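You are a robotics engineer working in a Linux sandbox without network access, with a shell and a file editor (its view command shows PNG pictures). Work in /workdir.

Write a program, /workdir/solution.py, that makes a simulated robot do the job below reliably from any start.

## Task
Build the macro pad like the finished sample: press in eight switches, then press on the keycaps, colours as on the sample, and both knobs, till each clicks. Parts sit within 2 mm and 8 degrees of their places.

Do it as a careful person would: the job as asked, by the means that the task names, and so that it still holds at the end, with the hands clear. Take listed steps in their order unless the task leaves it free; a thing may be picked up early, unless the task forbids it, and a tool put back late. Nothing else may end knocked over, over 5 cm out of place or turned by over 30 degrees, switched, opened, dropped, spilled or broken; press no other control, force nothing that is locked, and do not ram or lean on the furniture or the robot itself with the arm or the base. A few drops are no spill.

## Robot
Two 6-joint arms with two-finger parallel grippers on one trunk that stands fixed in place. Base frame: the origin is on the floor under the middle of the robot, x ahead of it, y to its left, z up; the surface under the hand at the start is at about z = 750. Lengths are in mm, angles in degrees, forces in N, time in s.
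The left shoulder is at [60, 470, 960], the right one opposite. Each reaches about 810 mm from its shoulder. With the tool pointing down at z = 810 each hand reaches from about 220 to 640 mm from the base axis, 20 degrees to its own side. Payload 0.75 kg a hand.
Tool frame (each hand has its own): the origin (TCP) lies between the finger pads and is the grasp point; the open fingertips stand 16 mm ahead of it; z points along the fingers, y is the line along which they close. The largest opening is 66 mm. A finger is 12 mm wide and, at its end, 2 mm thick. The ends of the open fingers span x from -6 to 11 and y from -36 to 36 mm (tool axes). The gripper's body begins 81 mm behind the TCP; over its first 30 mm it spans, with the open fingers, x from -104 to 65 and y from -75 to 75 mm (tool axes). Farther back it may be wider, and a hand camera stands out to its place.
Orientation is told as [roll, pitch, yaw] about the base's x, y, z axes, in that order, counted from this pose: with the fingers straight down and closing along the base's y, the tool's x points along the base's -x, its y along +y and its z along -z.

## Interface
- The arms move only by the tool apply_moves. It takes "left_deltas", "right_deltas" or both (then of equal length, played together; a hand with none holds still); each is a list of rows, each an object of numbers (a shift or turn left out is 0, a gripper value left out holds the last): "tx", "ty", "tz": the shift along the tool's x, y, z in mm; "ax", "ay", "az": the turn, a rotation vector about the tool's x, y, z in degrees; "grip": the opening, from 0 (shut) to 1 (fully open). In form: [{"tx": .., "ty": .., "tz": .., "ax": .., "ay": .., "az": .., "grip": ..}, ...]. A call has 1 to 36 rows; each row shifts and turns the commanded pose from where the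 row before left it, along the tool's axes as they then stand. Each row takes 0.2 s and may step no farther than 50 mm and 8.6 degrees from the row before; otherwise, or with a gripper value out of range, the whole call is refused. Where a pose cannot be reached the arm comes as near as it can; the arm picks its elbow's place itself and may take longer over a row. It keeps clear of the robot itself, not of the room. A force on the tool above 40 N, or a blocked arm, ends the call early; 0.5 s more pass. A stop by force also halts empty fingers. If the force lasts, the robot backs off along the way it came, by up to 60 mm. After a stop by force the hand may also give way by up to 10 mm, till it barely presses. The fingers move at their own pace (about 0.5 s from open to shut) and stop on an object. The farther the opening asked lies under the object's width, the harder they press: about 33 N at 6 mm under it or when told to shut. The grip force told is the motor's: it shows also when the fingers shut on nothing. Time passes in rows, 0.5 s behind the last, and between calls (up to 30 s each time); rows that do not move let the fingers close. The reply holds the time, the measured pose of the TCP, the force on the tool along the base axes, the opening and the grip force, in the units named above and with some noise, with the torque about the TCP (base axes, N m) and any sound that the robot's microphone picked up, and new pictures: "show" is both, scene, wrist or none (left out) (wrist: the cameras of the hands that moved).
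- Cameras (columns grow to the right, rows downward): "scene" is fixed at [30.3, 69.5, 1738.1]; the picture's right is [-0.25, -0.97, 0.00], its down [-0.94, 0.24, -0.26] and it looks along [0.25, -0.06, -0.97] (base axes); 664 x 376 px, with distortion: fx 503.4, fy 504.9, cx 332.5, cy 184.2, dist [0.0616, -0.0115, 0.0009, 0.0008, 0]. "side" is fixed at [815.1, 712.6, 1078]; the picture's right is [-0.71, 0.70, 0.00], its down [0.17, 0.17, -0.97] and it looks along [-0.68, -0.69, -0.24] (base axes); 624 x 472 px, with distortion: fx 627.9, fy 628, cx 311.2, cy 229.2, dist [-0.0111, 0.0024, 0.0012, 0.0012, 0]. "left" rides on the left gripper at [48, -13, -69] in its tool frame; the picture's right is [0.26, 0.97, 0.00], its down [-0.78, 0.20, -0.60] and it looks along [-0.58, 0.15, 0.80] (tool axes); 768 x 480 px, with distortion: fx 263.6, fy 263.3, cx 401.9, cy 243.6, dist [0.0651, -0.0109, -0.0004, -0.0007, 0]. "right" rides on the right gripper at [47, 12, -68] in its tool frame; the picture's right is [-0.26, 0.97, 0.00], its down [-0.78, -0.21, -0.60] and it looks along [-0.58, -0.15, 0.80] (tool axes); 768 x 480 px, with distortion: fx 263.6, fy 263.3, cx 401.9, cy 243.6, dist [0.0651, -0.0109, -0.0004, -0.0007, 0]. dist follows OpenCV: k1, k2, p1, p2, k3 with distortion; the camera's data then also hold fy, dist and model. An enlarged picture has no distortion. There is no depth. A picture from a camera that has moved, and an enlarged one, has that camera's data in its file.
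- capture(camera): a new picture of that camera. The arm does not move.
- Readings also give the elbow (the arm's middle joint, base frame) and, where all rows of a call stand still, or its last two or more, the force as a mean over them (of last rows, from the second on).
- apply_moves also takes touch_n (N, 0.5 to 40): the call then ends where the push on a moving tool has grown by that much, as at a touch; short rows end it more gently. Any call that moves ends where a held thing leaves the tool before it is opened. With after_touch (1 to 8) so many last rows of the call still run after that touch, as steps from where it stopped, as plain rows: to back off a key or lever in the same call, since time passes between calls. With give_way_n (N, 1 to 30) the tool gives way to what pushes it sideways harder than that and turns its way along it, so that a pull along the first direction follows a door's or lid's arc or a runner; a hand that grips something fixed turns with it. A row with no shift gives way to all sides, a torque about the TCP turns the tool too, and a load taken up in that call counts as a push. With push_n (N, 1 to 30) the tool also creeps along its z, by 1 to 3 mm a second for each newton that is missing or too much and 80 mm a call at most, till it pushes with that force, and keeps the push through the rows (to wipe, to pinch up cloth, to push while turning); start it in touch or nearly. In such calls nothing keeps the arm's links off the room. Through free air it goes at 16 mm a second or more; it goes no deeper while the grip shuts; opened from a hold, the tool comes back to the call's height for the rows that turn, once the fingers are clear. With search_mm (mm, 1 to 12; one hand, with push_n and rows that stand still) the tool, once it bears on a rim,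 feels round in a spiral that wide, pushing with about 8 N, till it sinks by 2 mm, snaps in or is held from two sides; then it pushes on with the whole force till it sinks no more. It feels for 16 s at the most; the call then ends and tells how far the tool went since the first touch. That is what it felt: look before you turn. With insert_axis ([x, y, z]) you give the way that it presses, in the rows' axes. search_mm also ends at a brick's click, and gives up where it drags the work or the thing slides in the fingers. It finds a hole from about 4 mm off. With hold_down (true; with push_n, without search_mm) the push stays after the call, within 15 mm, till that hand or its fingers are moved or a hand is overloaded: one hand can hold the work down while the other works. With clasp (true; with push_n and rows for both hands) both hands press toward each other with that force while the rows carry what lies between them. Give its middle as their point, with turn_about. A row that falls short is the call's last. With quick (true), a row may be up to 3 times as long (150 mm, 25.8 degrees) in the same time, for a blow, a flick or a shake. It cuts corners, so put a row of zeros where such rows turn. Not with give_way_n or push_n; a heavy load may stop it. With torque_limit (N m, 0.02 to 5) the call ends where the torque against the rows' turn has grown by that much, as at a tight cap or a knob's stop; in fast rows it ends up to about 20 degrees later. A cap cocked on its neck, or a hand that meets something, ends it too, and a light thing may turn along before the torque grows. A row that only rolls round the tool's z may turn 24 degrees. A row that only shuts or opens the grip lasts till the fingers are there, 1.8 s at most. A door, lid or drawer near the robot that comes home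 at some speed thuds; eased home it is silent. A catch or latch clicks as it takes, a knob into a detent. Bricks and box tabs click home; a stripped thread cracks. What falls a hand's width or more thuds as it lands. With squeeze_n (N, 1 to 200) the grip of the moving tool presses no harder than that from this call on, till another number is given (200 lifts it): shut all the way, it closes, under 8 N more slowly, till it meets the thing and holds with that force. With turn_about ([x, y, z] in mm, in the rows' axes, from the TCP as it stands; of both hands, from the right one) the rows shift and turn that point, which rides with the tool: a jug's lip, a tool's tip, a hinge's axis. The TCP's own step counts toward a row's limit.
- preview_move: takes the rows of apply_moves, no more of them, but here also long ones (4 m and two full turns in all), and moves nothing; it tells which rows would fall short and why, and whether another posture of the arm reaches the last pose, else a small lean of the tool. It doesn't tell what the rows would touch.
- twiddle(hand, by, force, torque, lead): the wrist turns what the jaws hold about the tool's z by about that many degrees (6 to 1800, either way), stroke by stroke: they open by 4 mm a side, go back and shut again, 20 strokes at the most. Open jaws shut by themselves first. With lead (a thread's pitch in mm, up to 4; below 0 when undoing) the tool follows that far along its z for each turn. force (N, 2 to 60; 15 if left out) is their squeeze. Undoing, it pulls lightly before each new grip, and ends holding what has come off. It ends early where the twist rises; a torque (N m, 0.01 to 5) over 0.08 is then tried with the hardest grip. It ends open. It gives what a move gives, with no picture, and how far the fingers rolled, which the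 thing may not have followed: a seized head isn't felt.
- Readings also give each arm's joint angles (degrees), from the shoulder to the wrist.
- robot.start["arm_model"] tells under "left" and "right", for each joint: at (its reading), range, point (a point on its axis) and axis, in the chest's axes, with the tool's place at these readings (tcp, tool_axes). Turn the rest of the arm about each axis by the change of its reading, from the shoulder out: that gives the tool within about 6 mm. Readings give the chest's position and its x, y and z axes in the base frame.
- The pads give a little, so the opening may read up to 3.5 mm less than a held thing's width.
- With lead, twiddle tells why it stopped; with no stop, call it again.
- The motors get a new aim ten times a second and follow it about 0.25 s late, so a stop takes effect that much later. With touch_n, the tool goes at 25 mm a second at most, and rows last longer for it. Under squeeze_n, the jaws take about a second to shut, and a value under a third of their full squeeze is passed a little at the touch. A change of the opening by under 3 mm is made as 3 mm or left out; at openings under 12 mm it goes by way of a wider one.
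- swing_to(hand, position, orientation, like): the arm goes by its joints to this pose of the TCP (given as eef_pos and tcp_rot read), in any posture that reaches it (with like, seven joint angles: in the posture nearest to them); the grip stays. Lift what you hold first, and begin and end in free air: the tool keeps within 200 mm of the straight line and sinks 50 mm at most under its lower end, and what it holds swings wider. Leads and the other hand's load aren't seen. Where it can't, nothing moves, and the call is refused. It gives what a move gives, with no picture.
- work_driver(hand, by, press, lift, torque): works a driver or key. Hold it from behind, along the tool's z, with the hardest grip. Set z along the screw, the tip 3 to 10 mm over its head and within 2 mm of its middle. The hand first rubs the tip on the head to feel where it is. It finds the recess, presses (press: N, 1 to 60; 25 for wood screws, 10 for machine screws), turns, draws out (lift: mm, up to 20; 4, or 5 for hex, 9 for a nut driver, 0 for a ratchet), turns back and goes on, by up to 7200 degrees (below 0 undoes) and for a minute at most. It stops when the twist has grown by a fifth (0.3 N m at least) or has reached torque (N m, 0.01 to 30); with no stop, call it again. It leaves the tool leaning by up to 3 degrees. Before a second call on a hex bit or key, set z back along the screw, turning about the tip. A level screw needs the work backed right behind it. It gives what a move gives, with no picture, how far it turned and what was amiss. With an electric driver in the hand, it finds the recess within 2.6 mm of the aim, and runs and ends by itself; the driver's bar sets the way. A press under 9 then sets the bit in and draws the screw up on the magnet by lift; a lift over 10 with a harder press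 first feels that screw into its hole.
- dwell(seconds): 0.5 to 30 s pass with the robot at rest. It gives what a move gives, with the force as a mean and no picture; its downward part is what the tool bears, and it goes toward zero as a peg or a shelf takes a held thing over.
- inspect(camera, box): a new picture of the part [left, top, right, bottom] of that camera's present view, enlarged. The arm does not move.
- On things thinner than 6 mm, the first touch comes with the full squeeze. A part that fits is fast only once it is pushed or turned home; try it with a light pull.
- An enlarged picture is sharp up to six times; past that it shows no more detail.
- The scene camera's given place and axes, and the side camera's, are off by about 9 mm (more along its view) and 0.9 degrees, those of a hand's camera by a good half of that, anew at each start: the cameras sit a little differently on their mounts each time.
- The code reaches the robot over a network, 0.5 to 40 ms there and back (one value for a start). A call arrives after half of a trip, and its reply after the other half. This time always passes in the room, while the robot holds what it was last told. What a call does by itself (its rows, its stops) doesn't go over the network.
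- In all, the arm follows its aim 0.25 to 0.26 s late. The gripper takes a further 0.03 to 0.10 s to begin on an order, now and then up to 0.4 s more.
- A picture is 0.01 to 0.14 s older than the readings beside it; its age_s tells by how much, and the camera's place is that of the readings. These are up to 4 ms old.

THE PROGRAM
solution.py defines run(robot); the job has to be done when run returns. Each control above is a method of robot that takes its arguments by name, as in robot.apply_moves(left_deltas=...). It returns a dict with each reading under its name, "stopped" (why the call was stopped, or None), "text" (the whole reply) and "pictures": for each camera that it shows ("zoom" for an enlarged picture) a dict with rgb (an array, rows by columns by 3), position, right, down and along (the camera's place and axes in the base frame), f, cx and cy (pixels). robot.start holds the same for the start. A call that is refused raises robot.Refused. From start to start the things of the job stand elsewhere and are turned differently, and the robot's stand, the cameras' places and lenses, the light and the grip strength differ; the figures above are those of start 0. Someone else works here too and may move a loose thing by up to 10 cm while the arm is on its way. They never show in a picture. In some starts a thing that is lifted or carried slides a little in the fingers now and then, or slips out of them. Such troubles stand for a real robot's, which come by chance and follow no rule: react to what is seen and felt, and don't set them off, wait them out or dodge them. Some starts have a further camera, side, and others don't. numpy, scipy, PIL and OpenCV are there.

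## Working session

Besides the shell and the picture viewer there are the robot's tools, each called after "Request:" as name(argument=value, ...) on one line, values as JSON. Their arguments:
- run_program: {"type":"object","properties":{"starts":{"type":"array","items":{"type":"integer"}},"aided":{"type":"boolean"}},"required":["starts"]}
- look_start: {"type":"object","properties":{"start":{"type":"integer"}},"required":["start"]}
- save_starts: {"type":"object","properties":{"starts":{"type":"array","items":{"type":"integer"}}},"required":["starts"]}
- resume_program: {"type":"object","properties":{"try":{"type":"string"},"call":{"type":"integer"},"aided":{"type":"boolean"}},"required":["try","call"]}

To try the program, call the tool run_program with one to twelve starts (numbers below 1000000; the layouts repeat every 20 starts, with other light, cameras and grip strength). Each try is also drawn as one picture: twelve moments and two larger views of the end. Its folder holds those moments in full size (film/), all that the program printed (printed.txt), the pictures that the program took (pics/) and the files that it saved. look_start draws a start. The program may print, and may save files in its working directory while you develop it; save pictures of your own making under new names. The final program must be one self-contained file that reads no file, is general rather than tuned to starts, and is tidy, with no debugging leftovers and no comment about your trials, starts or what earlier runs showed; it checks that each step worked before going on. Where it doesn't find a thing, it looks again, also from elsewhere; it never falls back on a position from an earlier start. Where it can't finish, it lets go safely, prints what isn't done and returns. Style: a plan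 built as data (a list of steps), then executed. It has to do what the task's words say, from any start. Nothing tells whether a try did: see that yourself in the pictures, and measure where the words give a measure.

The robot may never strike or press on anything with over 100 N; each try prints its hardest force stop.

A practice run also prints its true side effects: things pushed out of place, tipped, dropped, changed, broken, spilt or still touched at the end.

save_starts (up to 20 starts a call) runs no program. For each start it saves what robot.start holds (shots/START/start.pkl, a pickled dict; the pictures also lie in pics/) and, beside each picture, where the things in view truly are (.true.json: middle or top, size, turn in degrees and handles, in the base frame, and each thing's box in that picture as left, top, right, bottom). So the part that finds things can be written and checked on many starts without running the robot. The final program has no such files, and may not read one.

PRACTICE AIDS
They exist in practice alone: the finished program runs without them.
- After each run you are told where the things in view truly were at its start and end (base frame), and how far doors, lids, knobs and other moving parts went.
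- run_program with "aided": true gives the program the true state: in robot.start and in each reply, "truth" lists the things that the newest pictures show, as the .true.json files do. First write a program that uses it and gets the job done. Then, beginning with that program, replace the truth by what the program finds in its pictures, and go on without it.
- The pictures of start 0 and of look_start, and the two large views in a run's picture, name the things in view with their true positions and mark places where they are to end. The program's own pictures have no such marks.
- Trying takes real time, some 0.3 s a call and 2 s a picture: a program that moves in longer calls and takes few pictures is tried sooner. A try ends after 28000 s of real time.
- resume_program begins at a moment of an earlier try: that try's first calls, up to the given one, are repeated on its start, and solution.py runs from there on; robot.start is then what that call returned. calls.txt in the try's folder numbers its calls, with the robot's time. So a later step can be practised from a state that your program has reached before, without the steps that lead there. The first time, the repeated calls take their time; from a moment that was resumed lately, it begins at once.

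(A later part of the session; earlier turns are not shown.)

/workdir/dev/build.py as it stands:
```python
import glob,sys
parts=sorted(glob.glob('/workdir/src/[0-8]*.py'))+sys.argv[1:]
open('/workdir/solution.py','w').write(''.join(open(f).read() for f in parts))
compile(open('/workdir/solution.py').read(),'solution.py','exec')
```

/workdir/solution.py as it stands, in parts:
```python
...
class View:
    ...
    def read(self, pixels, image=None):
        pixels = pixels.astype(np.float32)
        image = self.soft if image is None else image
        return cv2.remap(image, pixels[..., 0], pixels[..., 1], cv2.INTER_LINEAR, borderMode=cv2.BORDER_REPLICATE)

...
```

```bash
cd /workdir && cat src/70_bench.py dev/dbg.py dev/trace.py
```

```text
# ---------------------------------------------------------------- knowing what lies where

# Views that teach an arm its errors: of the far pad (0) or the near one (1), from a distance, with turn and leans.
CALIBRATION_VIEWS = [(0, 240, 0, 0, 0), (1, 200, -50, 0, 8), (1, 210, -10, 12, -8), (1, 185, 35, -10, 0),
                     (1, 190, 90, 0, 8)]
SURVEY = [(x, y) for row, y in enumerate((-270, 0, 270, 540)) for x in (625, 455, 285)[::(-1) ** row]]
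SURVEY_ROUNDS = [((0, 0), 330, 15), ((-45, -130), 300, -20), ((85, 70), 300, 50)]  # shift, distance, turn
LEAD_VIEWS = [(0, 200, 15), (0, 300, -25), (60, 300, 50), (-60, 300, 15)]  # shift along x, distance, turn
SAME_COLOUR = 0.5
ALL_SEATS = [Seat(shape, index) for shape in (SWITCH, CAP, KNOB) for index in range(len(SEATS[shape]))]


@dataclass(eq=False)
class Part:
    shape: Shape
    pose: np.ndarray
    colour: np.ndarray
    margin: float
    handovers: int = 0
    setbacks: int = 0

    @property
    def centre(self):
        return apply(self.pose, self.shape.centre)


def laid_flat(T):
    return flat_pose([*T[:2, 3], DESK + PLATE_HEIGHT], yaw_of(T))


def beyond_pad(pad, point):
    """How far a point lies outside a pad's outline, seen from above."""
    return (abs(apply(inv(pad), point)[..., :2]) - CASE_HALF).max(-1)


class Bench:
    """What is known about the things on the desk, and the ways to look for them."""

    def __init__(self, robot):
        self.arms = [Arm(robot, "left"), Arm(robot, "right")]
        self.pads = {}  # the poses of the case and of the sample
        self.colours = []  # of the sample's caps
        self.loose = []  # the parts that lie about
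        self.filled = {}  # the part in each seat
        self.leads = []  # places where a part has got lost
        self.doubts = []  # places where something like a part was seen
        self.ground = []  # places where things have stood, and so the desk is

    @property
    def clicks(self):
        return sum(arm.clicks for arm in self.arms)

    @property
    def vacant(self):
        return [seat for seat in ALL_SEATS if seat not in self.filled]

    def mounted(self, but=None):
        return [(seat.shape, seat.pose(self.pads[CASE])) for seat in self.filled if seat != but]

    def obstacles(self, but=None):
        pads = [(PLATE, self.pads[CASE]), (SAMPLE, self.pads[SAMPLE])]
        return pads + self.mounted() + [(part.shape, part.pose) for part in self.loose if part is not but]

    def floor(self, point):
        """The height that something at this place stands on."""
        return DESK + PLATE_HEIGHT * any(beyond_pad(pad, point) < 0 for pad in self.pads.values())

    def use(self, arm):
        """Get the other arm out of the way."""
        for other in self.arms:
            if other is not arm:
                other.park()
        return arm

    def nearest_arm(self, point):
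        """The arm that looks at a place best; the one at work if there is little to choose between them."""
        return self.use(min(self.arms, key=lambda arm: norm(point - arm.chain.shoulder) + 50 * arm.parked))

    def overlook(self, arm, point, distance, turn=15, **options):
        """Bring the camera over a place, with the picture's long side across the desk but for a turn."""
        yaw = -arm.chain.heading(point) - turn * arm.outward
        arm.travel(arm.viewpoint(point, distance, yaw, -8), HIGH, **options)

    # ------------------------------------------------ the two pads

    def spot_pads(self, arm, centre, shapes, blockers):
        """The view, the shape and the fit of each pad that is seen from above a place."""
        self.overlook(arm, centre, 330)
        found = []
        for guess in pad_guesses(arm.look(), centre):
            view = arm.look_at(CASE, guess, 1.5)
            try:
                fits = {shape: fit_pad(view, shape, [guess, guess @ flat_pose(0, 180)], blockers()) for shape in shapes}
            except Lost:
                continue
            shape = max(fits, key=lambda key: fits[key].score)
            if fits[shape].score > 0.48 and fits[shape].visible > 0.85:
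                found.append((view, shape, fits[shape]))
        return sorted(found, key=lambda sighting: -sighting[2].score)

    def find_pads(self, arm):
        marks = {}
        for x, y in ((420, 60), (420, -150), (420, 260), (300, 0), (560, 0)):
            centre = np.array([x, y * arm.outward, DESK])
            for view, shape, fit in self.spot_pads(arm, centre, (CASE, SAMPLE), lambda: arm.fingers):
                if shape not in marks and all(beyond_pad(m.pose, fit.pose[:3, 3]) > 0 for m in marks.values()):
                    marks[shape] = Mark(laid_flat(fit.pose))
                    arm.chain.learn(arm.q, view, shape, fit, marks[shape])
                if len(marks) == 2:
                    return marks
        raise Lost("the case and the sample weren't both found")

    def calibrate_arm(self, arm):
        """Learn the errors of an arm's readings from the pads and from its own fingers; returns the pads' marks."""
        self.use(arm).chain.forget()
        marks = self.find_pads(arm)
        order = sorted(marks, key=lambda shape: -norm(marks[shape].pose[:3, 3] - arm.chain.shoulder))
        for which, distance, turn, lean, aside in CALIBRATION_VIEWS:
            shape, mark = order[which], marks[order[which]]
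            try:
                q = arm.viewpoint(mark.pose[:3, 3], distance, turn * arm.outward, lean, aside)
            except Unreachable:
                continue
            arm.travel(q, HIGH, grip=20)
            view = arm.look_at(shape, mark.pose, 1.25)
            fit = fit_pad(view, shape, [mark.pose], arm.fingers)
            if fit.score > 0.4:
                arm.chain.learn(arm.q, view, shape, fit, mark)
        (fingers, tool), = arm.fingers
        view, info = arm.look(FINGERS_BOX), information(6, 0.4)
        fit = locate(view, fingers, tool, info, reach=9, tries=4)
        fit = refine(view, fingers, fit.pose, fit.pose, info)
        arm.chain.learn(arm.q, view, fingers, fit, None)
        if fit.score < 0.45 or len(arm.chain.sightings) < 7 or arm.chain.misfit > 8:
            raise Trouble(f"the {arm.side} hand's pictures don't agree with each other")
        return marks

    def calibrate(self):
        """Both arms in turn; then both take on the frame that lies halfway between their own."""
        left, right = (self.calibrate_arm(arm) for arm in self.arms)
        middle = between(left[SAMPLE].pose, right[SAMPLE].pose, 0.5)
        for arm, marks in zip(self.arms, (left, right)):
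            arm.chain.reframe(middle @ inv(marks[SAMPLE].pose))
        if norm(gap(left[CASE].pose, right[CASE].pose)[:3]) > 5:
            raise Trouble("the two hands see the pads at different places")
        self.pads = {CASE: left[CASE].pose, SAMPLE: middle}
        self.ground = [point for pad in self.pads.values() for point in apply(pad, ring(CASE_HALF, 0, 0, steps=1))]

    def find_pad_again(self, arm, shape, held=lambda: []):
        """Look for a pad that isn't where it was."""
        other = self.pads[SAMPLE if shape is CASE else CASE]
        for shift in ((0, 0), (-90, 90), (90, 90), (0, -110)):
            centre = self.pads[shape][:3, 3] + [*shift, 0]
            model = furnished(self.filled) if shape is CASE else SAMPLE
            for _, _, fit in self.spot_pads(arm, centre, [model], lambda: arm.fingers + held()):
                if beyond_pad(other, fit.pose[:3, 3]) > 0:
                    self.pads[shape] = laid_flat(fit.pose)
                    return
        raise Lost(f"the {shape.name} wasn't found again")

    def see_case(self, arm, held=lambda: []):
        """Measure the case from where the hand is. If it has been moved, find it and return False."""
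        view = arm.look_at(CASE, self.pads[CASE], 1.2)
        blockers = arm.fingers + held() + self.mounted()
        for reach in (4, 12):
            fit = locate(view, CASE, self.pads[CASE], information([4, 4, 1.5], [0.7, 0.7, 3]), blockers, reach, 4)
            fit = unslipped(view, CASE, fit, blockers)
            if fit.score > 0.38:
                arm.chain.learn(arm.q, view, CASE, fit, Mark(laid_flat(fit.pose)))
                self.pads[CASE] = arm.chain.camera(arm.q) @ inv(view.camera) @ fit.pose
                return True
        self.find_pad_again(arm, CASE, held)
        return False

    def read_colours(self, pad):
        """The hues of the caps on the sample, or on the finished case."""
        arm, seen = self.nearest_arm(self.pads[pad][:3, 3]), []
        for turn, lean in ((40, 0), (0, 10), (-40, -8), (70, 8), (-70, 0), (20, -16), (0, 0)):
            arm.travel(arm.viewpoint(self.pads[pad][:3, 3], 200, turn * arm.outward, lean), HIGH, grip=FULL_OPENING)
            view = arm.look_at(SAMPLE, self.pads[pad], 1.25)
            fit = fit_pad(view, SAMPLE, [self.pads[pad]], arm.fingers)
            if fit.score < 0.42:
                self.find_pad_again(arm, pad)
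                continue
            seen.append([hue_if_seen(view, fit.pose @ seat, arm.fingers) for seat in SEATS[CAP]])
            if np.isfinite(seen).sum(0).min() >= 3:
                return np.nanmedian(seen, axis=0)
        raise Lost(f"the caps on the {pad.name} weren't all seen")

    # ------------------------------------------------ the loose parts

    def suits(self, part, seat):
        if part.shape is not seat.shape:
            return False
        return seat.shape is not CAP or norm(part.colour - self.colours[seat.index]) < SAME_COLOUR

    def lacking(self, seats):
        """The seats that no loose part is known for."""
        spare, without = list(self.loose), []
        for seat in seats:
            part = next((part for part in spare if self.suits(part, seat)), None)
            if part:
                spare.remove(part)
            else:
                without.append(seat)
        return without

    def fixtures(self):
        """The shape and the middle of each part that is in place on either pad."""
        fixed = self.mounted() + [(seat.shape, seat.pose(self.pads[SAMPLE])) for seat in ALL_SEATS]
        return [(shape, apply(T, shape.centre)) for shape, T in fixed]

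    def is_known(self, part):
        return (any(norm(part.centre - other.centre) < 11 for other in self.loose)
                or any(norm(part.centre - at) < (11 if shape is part.shape else 5) for shape, at in self.fixtures()))

    def examine(self, arm, point, astray):
        """Take a closer look at a spot, and add what is there to the loose parts if it is one."""
        view = arm.look(arm.box_around(point + box_corners((-25, 25), (-25, 25), (0,))))
        floor = self.floor(point)
        try:
            shape, fit = max((identify(view, point, level, arm.fingers, astray)
                              for level in [floor] + [floor + 10] * (floor > DESK)), key=lambda item: margin(*item))
        except Lost:
            return
        part = Part(shape, fit.pose, hue(view, fit.pose), margin(shape, fit))
        if self.is_known(part) or shape is CAP and lettering(view, fit.pose) > 0.045:
            return
        if part.margin > 0:
            self.loose.append(part)
            self.ground.append(part.centre)
        elif part.margin > -0.2 and floor == DESK and all(norm(part.centre - at) > 12 for _, at in self.doubts):
            self.doubts.append((part.margin, part.centre))

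    def spots_on_pads(self, view, centre, half):
        """Spots on the pads where no cap or knob is known to be."""
        tops = np.array([at[:2] for shape, at in self.fixtures() if shape is not SWITCH])
        return [point for point, _ in spots(view, centre, half, DESK + PLATE_HEIGHT + 9)
                if self.floor(point) > DESK and np.linalg.norm(tops - point[:2], axis=1).min() > 8]

    def scan(self, centre, distance, turn, thorough):
        """Look at the desk around a place and examine what is new; if thorough, also for fallen parts and on the pads."""
        centre = np.r_[centre[:2], DESK + 10]
        arm = self.nearest_arm(centre)
        try:
            self.overlook(arm, centre, distance, turn, grip=FULL_OPENING)
        except Unreachable:
            return
        half = np.array([0.38, 0.56]) * distance
        view = arm.look(arm.box_around(centre + 0.85 * box_corners(*zip(-half, half), (0,))))
        points = [point for point, merit in spots(view, centre, half) if merit > (0.09 if thorough else 0.12)
                  and all(beyond_pad(pad, point) > 3 for pad in self.pads.values())]
        for group in (points, self.spots_on_pads(view, centre, half) if thorough else []):
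            for point in [p for p in group if all(norm((p - part.centre)[:2]) > 13 for part in self.loose)][:10]:
                astray = {seat.shape for seat in self.lacking(self.vacant)}
                if astray:
                    self.examine(arm, point, astray if thorough else ())

    def places_to_search(self):
        for count, (shift, distance, turn) in enumerate(SURVEY_ROUNDS):
            yield from ((np.add(place, shift), distance, turn, count > 0) for place in SURVEY)
            doubts, self.doubts = sorted(self.doubts, key=lambda doubt: -doubt[0]), []
            yield from ((place, 180, -turn, True) for _, place in doubts[:6])

    def search(self, seats):
        """Look where parts have got lost, then all over the desk until there is a part for each of the seats."""
        while self.leads:
            lead = self.leads.pop()
            for shift, distance, turn in LEAD_VIEWS:
                if self.lacking(self.vacant):
                    self.scan(lead + [shift, 0, 0], distance, turn, True)
        for place in self.places_to_search():
            if not self.lacking(seats):
                break
            self.scan(*place)

    def see(self, arm, shape, guesses, blockers=(), reach=3.0, depths=(0,)):
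        """Measure a part close to the hand; returns the view and the fit."""
        view = arm.look_at(shape, guesses[0], 2.2)
        fit = fit_part(view, shape, guesses, arm.fingers + list(blockers), reach, depths)
        fit.pose = shifted(fit.pose, HANDLING[shape].shrink * (apply(fit.pose, shape.centre) - view.eye))
        return view, fit

    def lose(self, part, place):
        """Forget where a part is, and note where to look for it."""
        if part in self.loose:
            self.loose.remove(part)
        self.leads.append(np.array(place))

    def free_spots(self, arm, near, users):
        """Bare places on the desk around a point that suit the arms that are to use them, the best first."""
        centre = np.r_[near[:2], DESK]
        self.overlook(arm, centre, 300)
        view = arm.look(arm.box_around(centre + box_corners((-110, 110), (-150, 150), (0,))))
        top = Map(view, centre, (130, 160), 1.0)

        def away(point):
            return np.linalg.norm((top.points - point)[..., :2], axis=-1)

        outline = ConvexHull(np.array(self.ground)[:, :2]).equations
        outside = (top.points[..., :2] @ outline[:, :2].T + outline[:, 2]).max(-1)
        room = np.min([beyond_pad(pad, top.points) - 12 for pad in self.pads.values()]
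                      + [away(part.centre) - 8 for part in self.loose], axis=0)
        far = np.max([away(user.chain.shoulder) for user in users], axis=0)
        worries = [(roughness(top, 17) / 0.045) ** 2, (outside + 5) / 5, (40 - room) / 12, (far - 530) / 40,
                   (STAND_FRONT + 80 - top.points[..., 0]) / 25]
        worry = (np.maximum(worries, 0) ** 2).sum(0)
        cells = top.peaks((1 / (1 + worry)).astype(np.float32), 0.02, 14)
        return [(worry[cell], top.points[cell]) for cell in cells[:5]]


def furnished(seats):
    """The case with the parts in these seats, which hide some of its edges."""
    return Shape("case", CASE.solids + [Solid(apply(seat.pose(pose()), seat.shape.corners * 1.05)) for seat in seats],
                 CASE.creases)


# ---- dev layer
import sys,pickle,time
sys.stdout=open('log.txt','w',buffering=1)
np.set_printoptions(suppress=True,linewidth=220,precision=2)
_N=[0]
def snap(view,items,txt='',blockers=(),keep=True,more=''):
    im=view.rgb[...,::-1].copy()
    for k,(shape,T) in enumerate(items):
        rows=shape.samples(T,view.eye); P=apply(T,rows[:,:3]); P=P[~view.covered(P,[b for b in blockers if b[1] is not T])]
        for u in view.project(P):
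            if abs(u).max()<5000: cv2.circle(im,(int(u[0]*16),int(u[1]*16)),15,[(0,255,0),(255,0,255),(255,255,0)][k%3],-1,cv2.LINE_AA,4)
    _N[0]+=1; txt=f'{_N[0]} '+txt
    cv2.putText(im,txt,(3,18),0,.6,(0,0,0),3);cv2.putText(im,txt,(3,18),0,.6,(255,255,0))
    cv2.imwrite(f's{_N[0]:03d}.jpg',im)
    if keep: pickle.dump(dict(pic=dict(rgb=view.rgb,f=view.f,cx=view.centre[0],cy=view.centre[1]),camera=view.camera,items=[(s.name,T) for s,T in items],blockers=[(s.name,T) for s,T in blockers],txt=txt),open(f's{_N[0]:03d}.pkl','wb'))
    print('  snap',txt,more)
def extra(reply):
    return ' | '.join(l for l in reply['text'].split('\n') if not l.startswith(('left','right','chest','t:')))

# ---- dev tracing
import functools,traceback
_J=[None]; _T=[0.0]; _F={}
CAP_T=1500
class Capped(Exception): pass
def now(): return _T[0]
def fmt(T): return f'{T[:3,3].round(1)} yaw {yaw_of(T):.0f} tilt {angle(T[:3,2],UP):.0f}'
def wrap_(cls,name,before=None,after=None):
    old=cls.__dict__[name]; static=isinstance(old,staticmethod); fn=old.__func__ if static else old
    @functools.wraps(fn)
    def new(*a,**k):
        if before: before(*a,**k)
        r=fn(*a,**k)
        if after: after(r,*a,**k)
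        return r
    setattr(cls,name,staticmethod(new) if static else new)
wrap_(Job,'__init__',after=lambda r,s,robot:_J.__setitem__(0,s))
_calls=[0]
def _call(reply,s,control,**k):
    _calls[0]+=1
    if 't' in reply: _T[0]=reply['t']
    if s.side+'_ft_force' in reply: _F[s.side]=np.array(reply[s.side+'_ft_force'])
    e=[l for l in reply['text'].split('\n') if l.startswith('heard')]
    if e or reply['stopped']: print('   !!',now(),e,reply['stopped'],s.tool[:3,3].round())
    if now()>CAP_T: raise Capped()
wrap_(Arm,'call',after=_call)
wrap_(Arm,'resync',before=lambda s:print('   resync',s.side,now(),sys._getframe(3).f_code.co_name))
def _cal(r,s,arm): print('calibrated',arm.side,'t',now(),'n',len(arm.chain.sightings),'misfit',round(arm.chain.misfit,1),arm.chain.errors[:12])
wrap_(Bench,'calibrate_arm',after=_cal)
wrap_(Bench,'calibrate',after=lambda r,s:print('pads',{k.name:fmt(v) for k,v in s.pads.items()},'frame',gap(pose(),s.arms[0].chain.frame)))
wrap_(Bench,'read_colours',after=lambda r,s,pad:print('colours',r.round(2).tolist()))
def _srch(r,s,seats):
    if len(seats)>1:
        print('search done t',now(),'lacking',[str(x) for x in s.lacking(seats)])
        for p in s.loose: print('   ',p.shape.name,fmt(p.pose),'m %.2f'%p.margin,p.colour if p.shape is CAP else '')
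wrap_(Bench,'search',after=_srch)
wrap_(Bench,'scan',before=lambda s,c,d,t,th:print('scan',np.round(c),d,t,th,'t',now(),'loose',len(s.loose)))
_ident=identify
def identify(view,point,floor,blockers,astray=(),*a,**k):
    sh,f=_ident(view,point,floor,blockers,astray,*a,**k)
    if astray or _J[0].bench.filled: snap(view,[(sh,f.pose)],f'id {sh.name} {f.score:.2f} v{f.visible:.2f} {f.pose[:3,3].round()} t{angle(f.pose[:3,2],UP):.0f}',blockers,more=f'at {np.round(point)} fl {floor}')
    return sh,f
_spots=spots
def spots(view,centre,half,*a):
    r=_spots(view,centre,half,*a)
    if a: snap(view,[(KNOB,flat_pose(p-KNOB.centre)) for p,m in r[:14]],'spots',more=str(np.round(centre)))
    return r
def _see(r,s,arm,shape,guesses,blockers=(),*a,**k):
    v,f=r; who=sys._getframe(2).f_code.co_name
    snap(v,[(shape,f.pose)],f'{who} {shape.name} {f.score:.2f} v{f.visible:.2f}',arm.fingers+list(blockers),keep=margin(shape,f)<0 or not stands(f.pose),more=f'{fmt(f.pose)} moved {gap(guesses[0],f.pose).round(1)} t {now()}')
wrap_(Bench,'see',after=_see)
_learn=Chain.learn
def learn(s,q,view,shape,fit,mark):
    b=_J[0].bench
    _learn(s,q,view,shape,fit,mark)
    if b.colours is not None and len(b.colours): snap(view,[(shape,fit.pose)],f'{shape.name} {fit.score:.2f} v{fit.visible:.2f}',b.mounted(),keep=fit.score<.45,more=f'{fmt(fit.pose)} moved {gap(b.pads[CASE],fit.pose).round(2)} sd {np.sqrt(np.diag(fit.spread)).round(2)}')
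    else: snap(view,[(shape,fit.pose)],f'cal {shape.name} {fit.score:.2f} v{fit.visible:.2f}',keep=False,more=f'{fmt(fit.pose)} misfit {s.misfit:.1f}')
Chain.learn=learn
wrap_(Bench,'find_pad_again',before=lambda s,arm,shape,*a:(snap(arm.look(),[(shape,s.pads[shape])],'LOST PAD')),after=lambda r,s,arm,shape,*a:print('FOUND PAD',fmt(s.pads[shape])))
wrap_(Job,'pick',before=lambda s,p,r:print(f'PICK {p.shape.name} {fmt(p.pose)} by {r.arm.side} lean {r.lean} yaw {yaw_of(r.start):.0f} strain {r.strain:.1f} t {now()} call {_calls[0]}'),after=lambda _,s,p,r:print('   held',s.load.arm.opening,(s.load.pose[:3,3]-inv(hold(p.shape,r.lean))[:3,3]).round(1),'t',now()))
wrap_(Job,'set_down',before=lambda s,T:print('PUT',T[:3,3].round(),'lean %.0f'%angle(T[:3,2],-UP),'part',fmt(T@s.load.pose),'t',now()))
_tr=[0]
def _rec(s):
    if sys._getframe(3).f_code.co_name=='<listcomp>' and not s.load: return
    _tr[0]+=1; print('RECOVER t',now(),'call',_calls[0],[(a.tool[:3,3].round(),a.opening) for a in s.bench.arms])
    if _tr[0]>12: raise Capped()
wrap_(Job,'recover',before=_rec)
_seat=[None]
wrap_(Job,'insert',before=lambda s,seat:(_seat.__setitem__(0,seat),print('INSERT',seat,'t',now())))
wrap_(Job,'press',before=lambda s,seat:(_seat.__setitem__(0,seat),print('PRESS',seat,'t',now())))
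def _low(r,s,point,level,force=0,steps=2):
    who=sys._getframe(2).f_code.co_name; p=apply(s.tool,point)
    if who!='set_down': p=apply(inv(_seat[0].pose(_J[0].bench.pads[CASE])),p)
    print(f'     F{force} at {p[0]:.2f} {p[1]:.2f} {p[2]:.2f} f {_F[s.side]} op {s.opening}')
wrap_(Arm,'lower',after=_low)
_t=[0]
def _lu(r,s,point,spot,height,slacks):
    p=apply(s.tool,point); print(f'     lined miss {(p+(p[2]-spot[2])*s.drop(point)-spot)[:2].round(2)} h {p[2]-spot[2]:.1f} tries {(now()-_t[0])/1.7:.1f} stretch {s.chain.stretch(s.tool):.0f} tilt {angle(s.tool[:3,2],-UP):.0f}')
wrap_(Arm,'line_up',before=lambda s,*a:_t.__setitem__(0,now()),after=_lu)
wrap_(Bench,'free_spots',after=lambda r,s,*a:print('spots',[(round(float(w),1),p[:2].round().tolist()) for w,p in r]))
_run=run
def run(robot):
    try: _run(robot)
    except Capped: print('CAPPED')
    except Exception: print(traceback.format_exc()); raise
    print('END t',now(),'calls',_calls[0],'clicks',_J[0].bench.clicks)
```

```bash
cd /workdir && python3 dev/build.py dev/dbg.py dev/trace.py && python3 -c "import ast;ast.parse(open('solution.py').read())" && nproc && free -g && df -h /workdir | tail -1
```

```text
2
               total        used        free      shared  buff/cache   available
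Mem:               3           0           3           0           0           3
Swap:              0           0           0
/dev/vda        252G  6.6G   75G   9% /
```

Request:
run_program(starts=[1,4,11,13])

```text
start 1: the program ran to its end; ended at 365 s after 321 calls; force stops 0; side effects: none; picture: runs/026_start1/film.png
truly, at the start (base frame, mm): macro pad case middle [505.0, 42.0, 765.0], turned -92.0 degrees; key switch middle [609.0, 232.0, 758.0], turned -176.0 degrees; red blank keycap middle [468.0, -247.0, 755.0], turned -120.0 degrees; key switch middle [596.0, -29.0, 758.0], turned -116.0 degrees; white blank keycap middle [474.0, -292.0, 755.0], turned 139.0 degrees; key switch middle [422.0, 10.0, 758.0], turned -102.0 degrees; teal blank keycap middle [420.0, -297.0, 755.0], turned 58.0 degrees; key switch middle [332.0, 64.0, 758.0], turned -79.0 degrees; yellow blank keycap middle [414.0, 69.0, 755.0], turned -178.0 degrees; key switch middle [604.0, 112.0, 758.0], turned -44.0 degrees; teal blank keycap middle [395.0, -191.0, 760.0], turned 143.0 degrees; key switch middle [375.0, -83.0, 763.0], turned 36.0 degrees; yellow blank keycap middle [376.0, 156.0, 755.0], turned 47.0 degrees; key switch middle [484.0, 322.0, 758.0], turned 123.0 degrees; white blank keycap middle [385.0, 7.0, 755.0], turned 132.0 degrees; key switch middle [345.0, 105.0, 758.0], turned 170.0 degrees
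truly, at the end (base frame, mm): macro pad case middle [505.0, 43.0, 765.0], turned -92.0 degrees; key switch middle [533.0, 87.0, 771.0], turned 89.0 degrees; red blank keycap middle [468.0, -247.0, 755.0], turned -120.0 degrees; key switch middle [596.0, -29.0, 758.0], turned -116.0 degrees; white blank keycap middle [474.0, -292.0, 755.0], turned 139.0 degrees; key switch middle [477.0, 31.0, 771.0], turned 178.0 degrees; teal blank keycap middle [420.0, -297.0, 755.0], turned 58.0 degrees; key switch middle [479.0, 88.0, 771.0], turned -2.0 degrees; yellow blank keycap middle [414.0, 69.0, 755.0], turned -178.0 degrees; key switch middle [604.0, 112.0, 758.0], turned -44.0 degrees; teal blank keycap middle [395.0, -191.0, 760.0], turned 143.0 degrees; key switch middle [341.0, -5.0, 758.0], turned 179.0 degrees; yellow blank keycap middle [376.0, 156.0, 755.0], turned 47.0 degrees; key switch middle [478.0, 69.0, 771.0], turned -2.0 degrees; white blank keycap middle [385.0, 7.0, 755.0], turned 132.0 degrees; key switch middle [478.0, 50.0, 771.0], turned -2.0 degrees

start 4: the program ran to its end; ended at 944 s after 761 calls; force stops 0; side effects: none; picture: runs/026_start4/film.png
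truly, at the start (base frame, mm): macro pad case middle [418.0, 154.0, 765.0], turned -86.0 degrees; key switch middle [313.0, 189.0, 758.0], turned 178.0 degrees; red blank keycap middle [243.0, -159.0, 759.0], turned 149.0 degrees; key switch middle [314.0, 55.0, 758.0], turned -101.0 degrees; white blank keycap middle [296.0, -202.0, 755.0], turned 169.0 degrees; key switch middle [474.0, 276.0, 758.0], turned -140.0 degrees; teal blank keycap middle [245.0, -221.0, 755.0], turned -13.0 degrees; key switch middle [500.0, 57.0, 758.0], turned 175.0 degrees; yellow blank keycap middle [259.0, 221.0, 755.0], turned -79.0 degrees; key switch middle [227.0, 430.0, 758.0], turned 32.0 degrees; teal blank keycap middle [373.0, -138.0, 755.0], turned -101.0 degrees; key switch middle [220.0, 113.0, 758.0], turned -151.0 degrees; yellow blank keycap middle [310.0, 145.0, 755.0], turned -24.0 degrees; key switch middle [350.0, 427.0, 758.0], turned -123.0 degrees; white blank keycap middle [356.0, -181.0, 755.0], turned 130.0 degrees; key switch middle [238.0, 184.0, 758.0], turned 19.0 degrees
truly, at the end (base frame, mm): macro pad case middle [417.0, 161.0, 765.0], turned -83.0 degrees; key switch middle [389.0, 164.0, 771.0], turned -174.0 degrees; red blank keycap middle [438.0, 208.0, 779.0], turned -173.0 degrees; key switch middle [385.0, 202.0, 771.0], turned -84.0 degrees; white blank keycap middle [440.0, 190.0, 779.0], turned -84.0 degrees; key switch middle [391.0, 145.0, 771.0], turned -173.0 degrees; teal blank keycap middle [385.0, 202.0, 779.0], turned -83.0 degrees; key switch middle [445.0, 152.0, 771.0], turned 97.0 degrees; yellow blank keycap middle [387.0, 183.0, 779.0], turned -83.0 degrees; key switch middle [440.0, 190.0, 771.0], turned 97.0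 degrees; teal blank keycap middle [443.0, 171.0, 779.0], turned -174.0 degrees; key switch middle [443.0, 171.0, 771.0], turned -83.0 degrees; yellow blank keycap middle [445.0, 152.0, 779.0], turned -84.0 degrees; key switch middle [387.0, 183.0, 771.0], turned -83.0 degrees; white blank keycap middle [389.0, 164.0, 779.0], turned -172.0 degrees; key switch middle [438.0, 208.0, 771.0], turned 96.0 degrees

start 11: the program ran to its end; ended at 675 s after 603 calls; force stops 0; side effects: none; picture: runs/026_start11/film.png
truly, at the start (base frame, mm): macro pad case middle [453.0, 10.0, 765.0], turned -83.0 degrees; key switch middle [560.0, 205.0, 758.0], turned -48.0 degrees; red blank keycap middle [293.0, -31.0, 755.0], turned 101.0 degrees; key switch middle [373.0, 85.0, 758.0], turned 144.0 degrees; white blank keycap middle [371.0, 25.0, 755.0], turned 152.0 degrees; key switch middle [362.0, -18.0, 758.0], turned -97.0 degrees; teal blank keycap middle [423.0, -237.0, 755.0], turned 134.0 degrees; key switch middle [537.0, 284.0, 758.0], turned 106.0 degrees; yellow blank keycap middle [290.0, -301.0, 755.0], turned -7.0 degrees; key switch middle [501.0, 204.0, 758.0], turned 166.0 degrees; teal blank keycap middle [278.0, -182.0, 759.0], turned -123.0 degrees; key switch middle [340.0, 365.0, 758.0], turned 147.0 degrees; yellow blank keycap middle [325.0, -241.0, 760.0], turned -78.0 degrees; key switch middle [325.0, 62.0, 758.0], turned 102.0 degrees; white blank keycap middle [286.0, 11.0, 755.0], turned -39.0 degrees; key switch middle [579.0, 112.0, 758.0], turned -54.0 degrees
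truly, at the end (base frame, mm): macro pad case middle [450.0, 15.0, 765.0], turned -80.0 degrees; key switch middle [469.0, 64.0, 771.0], turned -170.0 degrees; red blank keycap middle [293.0, -31.0, 755.0], turned 101.0 degrees; key switch middle [419.0, 36.0, 771.0], turned 100.0 degrees; white blank keycap middle [371.0, 25.0, 755.0], turned 152.0 degrees; key switch middle [425.0, -2.0, 771.0], turned 11.0 degrees; teal blank keycap middle [423.0, -237.0, 755.0], turned 134.0 degrees; key switch middle [422.0, 17.0, 771.0], turned 10.0 degrees; yellow blank keycap middle [290.0, -301.0, 755.0], turned -7.0 degrees; key switch middle [472.0, 45.0, 771.0], turned 10.0 degrees; teal blank keycap middle [278.0, -182.0, 759.0], turned -123.0 degrees; key switch middle [475.0, 26.0, 771.0], turned -80.0 degrees; yellow blank keycap middle [325.0, -241.0, 760.0], turned -78.0 degrees; key switch middle [416.0, 54.0, 771.0], turned 100.0 degrees; white blank keycap middle [286.0, 11.0, 755.0], turned -39.0 degrees; key switch middle [579.0, 112.0, 758.0], turned -54.0 degrees

start 13: the program ran to its end; ended at 424 s after 305 calls; force stops 0; side effects: none; picture: runs/026_start13/film.png
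truly, at the start (base frame, mm): macro pad case middle [462.0, 51.0, 765.0], turned -86.0 degrees; key switch middle [379.0, 140.0, 758.0], turned 69.0 degrees; red blank keycap middle [357.0, 14.0, 755.0], turned -11.0 degrees; key switch middle [347.0, 385.0, 758.0], turned 81.0 degrees; white blank keycap middle [339.0, 122.0, 755.0], turned -107.0 degrees; key switch middle [576.0, 193.0, 758.0], turned -117.0 degrees; teal blank keycap middle [334.0, -195.0, 760.0], turned -176.0 degrees; key switch middle [327.0, 333.0, 758.0], turned 179.0 degrees; yellow blank keycap middle [366.0, 54.0, 755.0], turned -104.0 degrees; key switch middle [464.0, 170.0, 758.0], turned 33.0 degrees; teal blank keycap middle [369.0, -122.0, 760.0], turned -71.0 degrees; key switch middle [555.0, 273.0, 758.0], turned -91.0 degrees; yellow blank keycap middle [274.0, 15.0, 755.0], turned 52.0 degrees; key switch middle [417.0, 370.0, 758.0], turned 106.0 degrees; white blank keycap middle [319.0, 35.0, 755.0], turned -154.0 degrees; key switch middle [278.0, 97.0, 758.0], turned 87.0 degrees
truly, at the end (base frame, mm): macro pad case middle [462.0, 51.0, 765.0], turned -86.0 degrees; key switch middle [379.0, 140.0, 758.0], turned 69.0 degrees; red blank keycap middle [357.0, 14.0, 755.0], turned -11.0 degrees; key switch middle [347.0, 385.0, 758.0], turned 81.0 degrees; white blank keycap middle [339.0, 122.0, 755.0], turned -107.0 degrees; key switch middle [576.0, 193.0, 758.0], turned -117.0 degrees; teal blank keycap middle [334.0, -195.0, 760.0], turned -176.0 degrees; key switch middle [327.0, 333.0, 758.0], turned 179.0 degrees; yellow blank keycap middle [366.0, 54.0, 755.0], turned -104.0 degrees; key switch middle [464.0, 170.0, 758.0], turned 33.0 degrees; teal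 blank keycap middle [369.0, -122.0, 760.0], turned -71.0 degrees; key switch middle [555.0, 273.0, 758.0], turned -91.0 degrees; yellow blank keycap middle [274.0, 15.0, 755.0], turned 52.0 degrees; key switch middle [417.0, 370.0, 758.0], turned 106.0 degrees; white blank keycap middle [319.0, 35.0, 755.0], turned -154.0 degrees; key switch middle [278.0, 97.0, 758.0], turned 87.0 degrees
```

```bash
cd /workdir && for s in 1 4 11 13; do echo "=== $s"; ls runs/026_start$s | head -8 | tr '\n' ' '; echo; grep -v "snap\|^     \|^scan" runs/026_start$s/log.txt | tail -45 | cut -c1-200; done
```

```text
=== 1
calls.txt film film.png log.txt pics printed.txt s001.jpg s002.jpg 
   resync left 141.9 travel
PICK switch [490.6 324.5 753.1] yaw 33 tilt 1 by left lean 8 yaw -147 strain 4.9 t 153.6 call 178
   resync left 153.6 travel
   held 14.5 [-0.5  0.   0.2] t 167.6
INSERT switch 2 t 167.6
PRESS switch 2 t 187.5
PICK switch [352.3 104.6 752.7] yaw -10 tilt 0 by left lean 8 yaw -100 strain 8.5 t 194.5 call 208
   held 14.5 [-0.2 -0.  -1.2] t 207.3
INSERT switch 3 t 207.3
PRESS switch 3 t 223.7
PICK switch [429.6  11.2 752.1] yaw -11 tilt 1 by left lean 22 yaw 169 strain 17.2 t 231.2 call 236
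   held 14.5 [-0.3 -0.  -0.3] t 245.5
INSERT switch 4 t 245.5
PRESS switch 4 t 265.3
spots [(1.3, [352.0, 15.0]), (1.4, [350.0, -2.0]), (4.1, [335.0, -52.0]), (4.7, [425.0, -8.0]), (8.3, [348.0, -103.0])]
PICK switch [384.  -81.1 755.8] yaw 36 tilt 0 by right lean 0 yaw 36 strain 0.3 t 283.0 call 269
   held 14.5 [ 0.6  0.  -0.3] t 290.6
PUT [347.  -2. 769.] lean 0 part [350.6  -2.  750.3] yaw 180 tilt 0 t 290.6
PICK switch [615.7 235.7 751.2] yaw 4 tilt 1 by left lean 29 yaw -176 strain 26.5 t 302.4 call 282
   resync right 302.4 travel
   resync left 309.4 travel
   held 14.5 [ 0.1 -0.   0.2] t 320.4
INSERT switch 5 t 320.4
PRESS switch 5 t 344.8
press home switch 6: no hand can bring a part to switch 6
RECOVER t 359.5 call 320 [(array([536.,  96., 822.]), 0.0), (array([ 271., -470., 1005.]), 66.0)]
press home switch 6: no hand can bring a part to switch 6
RECOVER t 359.5 call 320 [(array([536.,  96., 822.]), 0.0), (array([ 271., -470., 1005.]), 66.0)]
press home switch 6: no hand can bring a part to switch 6
RECOVER t 359.5 call 320 [(array([536.,  96., 822.]), 0.0), (array([ 271., -470., 1005.]), 66.0)]
press home switch 6: no hand can bring a part to switch 6
RECOVER t 359.5 call 320 [(array([536.,  96., 822.]), 0.0), (array([ 271., -470., 1005.]), 66.0)]
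press home switch 6: no hand can bring a part to switch 6
RECOVER t 359.5 call 320 [(array([536.,  96., 822.]), 0.0), (array([ 271., -470., 1005.]), 66.0)]
press home switch 6: no hand can bring a part to switch 6
RECOVER t 359.5 call 320 [(array([536.,  96., 822.]), 0.0), (array([ 271., -470., 1005.]), 66.0)]
press home switch 6: no hand can bring a part to switch 6
RECOVER t 359.5 call 320 [(array([536.,  96., 822.]), 0.0), (array([ 271., -470., 1005.]), 66.0)]
press home switch 6: no hand can bring a part to switch 6
RECOVER t 359.5 call 320 [(array([536.,  96., 822.]), 0.0), (array([ 271., -470., 1005.]), 66.0)]
press home switch 6: no hand can bring a part to switch 6
RECOVER t 359.5 call 320 [(array([536.,  96., 822.]), 0.0), (array([ 271., -470., 1005.]), 66.0)]
press home switch 6: no hand can bring a part to switch 6
Not done: press home switch 6; press home switch 7; press home switch 8; press home cap 1; press home cap 2; press home cap 3; press home cap 4; press home cap 5; press home cap 6; press home cap 7; p
END t 365.2 calls 321 clicks 5
=== 4
calls.txt film film.png log.txt pics printed.txt s001.jpg s002.jpg 
INSERT cap 3 t 540.9
   resync left 543.2 go
PICK cap [257.9   2.  751.8] yaw -15 tilt 1 by left lean 0 yaw -105 strain 0.0 t 566.1 call 488
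   held 16.8 [ 0.6  0.  -1.4] t 577.5
INSERT cap 4 t 577.5
PRESS cap 4 t 603.8
spots [(0.0, [292.0, -11.0]), (0.0, [266.0, -18.0]), (0.0, [266.0, -17.0]), (0.0, [266.0, -16.0]), (0.0, [266.0, -15.0])]
PICK cap [ 242.3 -159.   755.9] yaw 63 tilt 21 by right lean -15 yaw 153 strain 3.2 t 619.3 call 528
   held 16.4 [-0.4  0.   0.5] t 631.8
PUT [291. -10. 770.] lean 15 part [291.5 -10.7 749.6] yaw 150 tilt 0 t 631.8
PICK cap [292.6  -9.4 756.4] yaw 150 tilt 0 by left lean 0 yaw 60 strain 0.0 t 639.7 call 543
   resync right 639.7 travel
   held 16.8 [ 1.3  0.  -1.1] t 655.9
INSERT cap 5 t 655.9
spots [(0.0, [292.0, -10.0]), (0.0, [266.0, -15.0]), (0.0, [266.0, -14.0]), (0.0, [266.0, -13.0]), (0.0, [266.0, -12.0])]
PICK cap [ 293.4 -202.4  751.7] yaw 79 tilt 1 by right lean 0 yaw 169 strain 0.0 t 681.2 call 571
   held 16.4 [-2.1 -0.   0.1] t 692.6
PUT [295. -10. 768.] lean 0 part [294.1 -10.  749.9] yaw -0 tilt 0 t 692.6
PICK cap [294.6 -11.2 756.8] yaw -0 tilt 0 by left lean 0 yaw 180 strain 0.1 t 704.3 call 584
   resync right 704.3 travel
   held 16.8 [ 1.3  0.  -1.3] t 720.0
INSERT cap 6 t 720.0
spots [(0.0, [293.0, -9.0]), (0.0, [266.0, -18.0]), (0.0, [266.0, -17.0]), (0.0, [266.0, -16.0]), (0.0, [266.0, -15.0])]
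PICK cap [ 369.7 -138.2  751.2] yaw -11 tilt 1 by right lean 0 yaw -11 strain 0.0 t 754.1 call 613
   held 16.4 [-0.4 -0.  -0.2] t 766.6
PUT [296.  -9. 768.] lean 0 part [293.4  -9.  750.2] yaw 0 tilt 1 t 766.6
PICK cap [293.9 -10.4 754.3] yaw 0 tilt 1 by left lean 0 yaw -180 strain 0.0 t 774.9 call 632
   resync left 779.2 travel
   held 16.4 [-0.8  0.  -0.4] t 790.1
INSERT cap 7 t 790.1
PICK cap [308.2 145.2 749.5] yaw 65 tilt 1 by left lean 0 yaw -25 strain 0.0 t 812.7 call 655
   resync left 812.7 travel
   held 16.8 [-1.5 -0.  -0.5] t 824.1
INSERT cap 8 t 824.1
   resync left 846.1 go
PICK knob [264.8  53.7 750.3] yaw 5 tilt 0 by left lean 0 yaw -145 strain 0.0 t 868.3 call 699
   held 18.7 [-0.1 -0.  -0. ] t 877.1
INSERT knob 1 t 877.1
PICK knob [251.2 362.3 748.7] yaw 6 tilt 1 by left lean 0 yaw -144 strain 0.0 t 891.0 call 719
   held 19.1 [ 0.9  0.  -0.6] t 899.0
INSERT knob 2 t 899.0
PRESS knob 2 t 917.8
colours [[-1.0, -0.05999999865889549], [0.25, -0.9700000286102295], [0.07000000029802322, -0.18000000715255737], [0.9900000095367432, -0.1599999964237213], [0.9900000095367432, -0.14000000059604645], 
The macro pad is built.
END t 943.6 calls 761 clicks 18
=== 11
calls.txt film film.png log.txt pics printed.txt s001.jpg s002.jpg 
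press home switch 5: the part doesn't sit in switch 5
RECOVER t 436.4 call 417 [(array([476.,  70., 819.]), 20.5), (array([ 273., -473., 1009.]), 65.7)]
PICK switch [474.6  64.6 768. ] yaw 6 tilt 21 by left lean 8 yaw 96 strain 8.7 t 441.3 call 426
   held 14.4 [ 0.6  0.  -0.4] t 461.4
INSERT switch 5 t 461.4
PRESS switch 5 t 477.8
press home switch 5: the part doesn't sit in switch 5
RECOVER t 479.5 call 450 [(array([472.,  69., 816.]), 20.5), (array([ 273., -473., 1009.]), 65.7)]
PICK switch [472.2  65.7 769.1] yaw 16 tilt 21 by left lean 8 yaw -74 strain 6.6 t 484.4 call 459
   held 14.4 [ 1.3 -0.  -0.3] t 503.0
INSERT switch 5 t 503.0
press home switch 5: the left hand can't get to [471.  71. 812.]
RECOVER t 509.2 call 472 [(array([470.,  72., 819.]), 14.4), (array([ 273., -473., 1009.]), 65.7)]
PUT [471.  65. 787.] lean 8 part [470.9  69.1 766.5] yaw -71 tilt 14 t 509.2
PICK switch [470.5  65.7 765.7] yaw 9 tilt 1 by left lean 8 yaw 99 strain 14.9 t 524.1 call 486
   held 14.4 [0.1 0.  1.1] t 537.8
INSERT switch 5 t 537.8
PRESS switch 5 t 555.9
PICK switch [497.3 211.  750.2] yaw 76 tilt 1 by left lean 8 yaw -104 strain 8.6 t 567.6 call 519
   held 14.4 [ 2.2 -0.  -0.4] t 579.3
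INSERT switch 6 t 579.3
PRESS switch 6 t 597.8
PICK switch [339.3 368.1 750.8] yaw 57 tilt 1 by left lean 22 yaw 57 strain 15.4 t 614.4 call 552
press home switch 7: the switch isn't where it was seen
RECOVER t 618.2 call 554 [(array([348., 373., 803.]), 30.0), (array([ 273., -473., 1009.]), 65.7)]
   resync left 619.8 travel
PICK switch [280.2 372.6 753.5] yaw 58 tilt 1 by left lean 22 yaw -32 strain 15.5 t 623.7 call 560
   resync left 623.7 travel
   held 14.4 [ 2.8 -0.   1.9] t 636.6
INSERT switch 7 t 636.6
PRESS switch 7 t 658.6
press home switch 8: no hand can bring a part to switch 8
RECOVER t 674.6 call 603 [(array([473.,  37., 819.]), 0.0), (array([ 273., -473., 1009.]), 65.7)]
press home switch 8: no hand can bring a part to switch 8
RECOVER t 674.6 call 603 [(array([473.,  37., 819.]), 0.0), (array([ 273., -473., 1009.]), 65.7)]
press home switch 8: no hand can bring a part to switch 8
RECOVER t 674.6 call 603 [(array([473.,  37., 819.]), 0.0), (array([ 273., -473., 1009.]), 65.7)]
press home switch 8: no hand can bring a part to switch 8
RECOVER t 674.6 call 603 [(array([473.,  37., 819.]), 0.0), (array([ 273., -473., 1009.]), 65.7)]
press home switch 8: no hand can bring a part to switch 8
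RECOVER t 674.6 call 603 [(array([473.,  37., 819.]), 0.0), (array([ 273., -473., 1009.]), 65.7)]
press home switch 8: no hand can bring a part to switch 8
RECOVER t 674.6 call 603 [(array([473.,  37., 819.]), 0.0), (array([ 273., -473., 1009.]), 65.7)]
CAPPED
END t 674.6 calls 603 clicks 7
=== 13
calls.txt film film.png log.txt pics printed.txt s001.jpg s002.jpg 
    cap [ 334.1 -196.2  754.6] yaw 4 tilt 1 m 0.22 [-1.   -0.07]
    cap [356.6  12.5 750. ] yaw -11 tilt 1 m 0.13 [ 0.99 -0.15]
    cap [365.2  53.1 749.6] yaw -14 tilt 1 m 0.20 [ 0.23 -0.97]
    cap [273.5  14.3 750.4] yaw 51 tilt 1 m 0.19 [ 0.26 -0.97]
    cap [318.7  34.3 750.3] yaw 26 tilt 1 m 0.12 [ 0.07 -0.17]
    switch [276.5  95.4 752.7] yaw 87 tilt 0 m 0.16 
    cap [338.3 121.3 749.6] yaw 73 tilt 1 m 0.19 [ 0.06 -0.15]
    switch [378.3 138.8 750.1] yaw -21 tilt 1 m 0.14 
    knob [532.4 223.9 756.2] yaw 2 tilt 21 m 0.02 
    knob [319.7 252.6 750.9] yaw 9 tilt 0 m 0.17 
    switch [346.9 383.8 753.8] yaw 81 tilt 1 m 0.15 
    switch [327.3 331.8 753.9] yaw 88 tilt 1 m 0.16 
    switch [416.1 368.7 754.7] yaw 16 tilt 0 m 0.16 
    knob [505.3 236.7 750.2] yaw 2 tilt 0 m 0.15 
    switch [463.7 170.  751.5] yaw 33 tilt 0 m 0.19 
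    switch [436.8  37.1 770.1] yaw 4 tilt 176 m 0.02 
    switch [555.3 273.8 752.5] yaw -1 tilt 1 m 0.09 
spots [(0.1, [306.0, 154.0]), (0.2, [305.0, 182.0]), (0.4, [414.0, 172.0]), (0.4, [414.0, 173.0]), (0.4, [414.0, 174.0])]
PICK switch [436.8  37.1 770.1] yaw 4 tilt 176 by left lean 34 yaw 94 strain 117.3 t 229.8 call 224
press home switch 1: the switch isn't where it was seen
RECOVER t 234.4 call 226 [(array([436.,  45., 813.]), 29.5), (array([ 269., -469., 1005.]), 66.0)]
   resync left 236.0 travel
   resync left 281.8 travel
spots [(0.1, [303.0, 154.0]), (0.1, [303.0, 155.0]), (0.1, [303.0, 156.0]), (0.4, [417.0, 165.0]), (0.6, [369.0, 93.0])]
PICK switch [436.3  37.6 772.4] yaw 3 tilt 178 by left lean 34 yaw 93 strain 115.1 t 327.0 call 267
   resync left 327.0 travel
press home switch 1: the switch isn't where it was seen
RECOVER t 332.4 call 270 [(array([435.,  46., 813.]), 30.0), (array([ 269., -469., 1005.]), 66.0)]
press home switch 1: no hand can take the fallen switch
RECOVER t 385.6 call 304 [(array([401.,  32., 990.]), 66.0), (array([ 269., -469., 1005.]), 66.0)]
press home switch 1: no hand can take the fallen switch
RECOVER t 385.6 call 304 [(array([401.,  32., 990.]), 66.0), (array([ 269., -469., 1005.]), 66.0)]
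press home switch 1: no hand can take the fallen switch
RECOVER t 385.6 call 304 [(array([401.,  32., 990.]), 66.0), (array([ 269., -469., 1005.]), 66.0)]
press home switch 1: no hand can take the fallen switch
RECOVER t 385.6 call 304 [(array([401.,  32., 990.]), 66.0), (array([ 269., -469., 1005.]), 66.0)]
press home switch 1: no hand can take the fallen switch
RECOVER t 385.6 call 304 [(array([401.,  32., 990.]), 66.0), (array([ 269., -469., 1005.]), 66.0)]
press home switch 1: no hand can take the fallen switch
RECOVER t 385.6 call 304 [(array([401.,  32., 990.]), 66.0), (array([ 269., -469., 1005.]), 66.0)]
press home switch 1: no hand can take the fallen switch
RECOVER t 385.6 call 304 [(array([401.,  32., 990.]), 66.0), (array([ 269., -469., 1005.]), 66.0)]
press home switch 1: no hand can take the fallen switch
Not done: press home switch 1; press home switch 2; press home switch 3; press home switch 4; press home switch 5; press home switch 6; press home switch 7; press home switch 8; press home cap 1; pres
END t 423.8 calls 305 clicks 0
```

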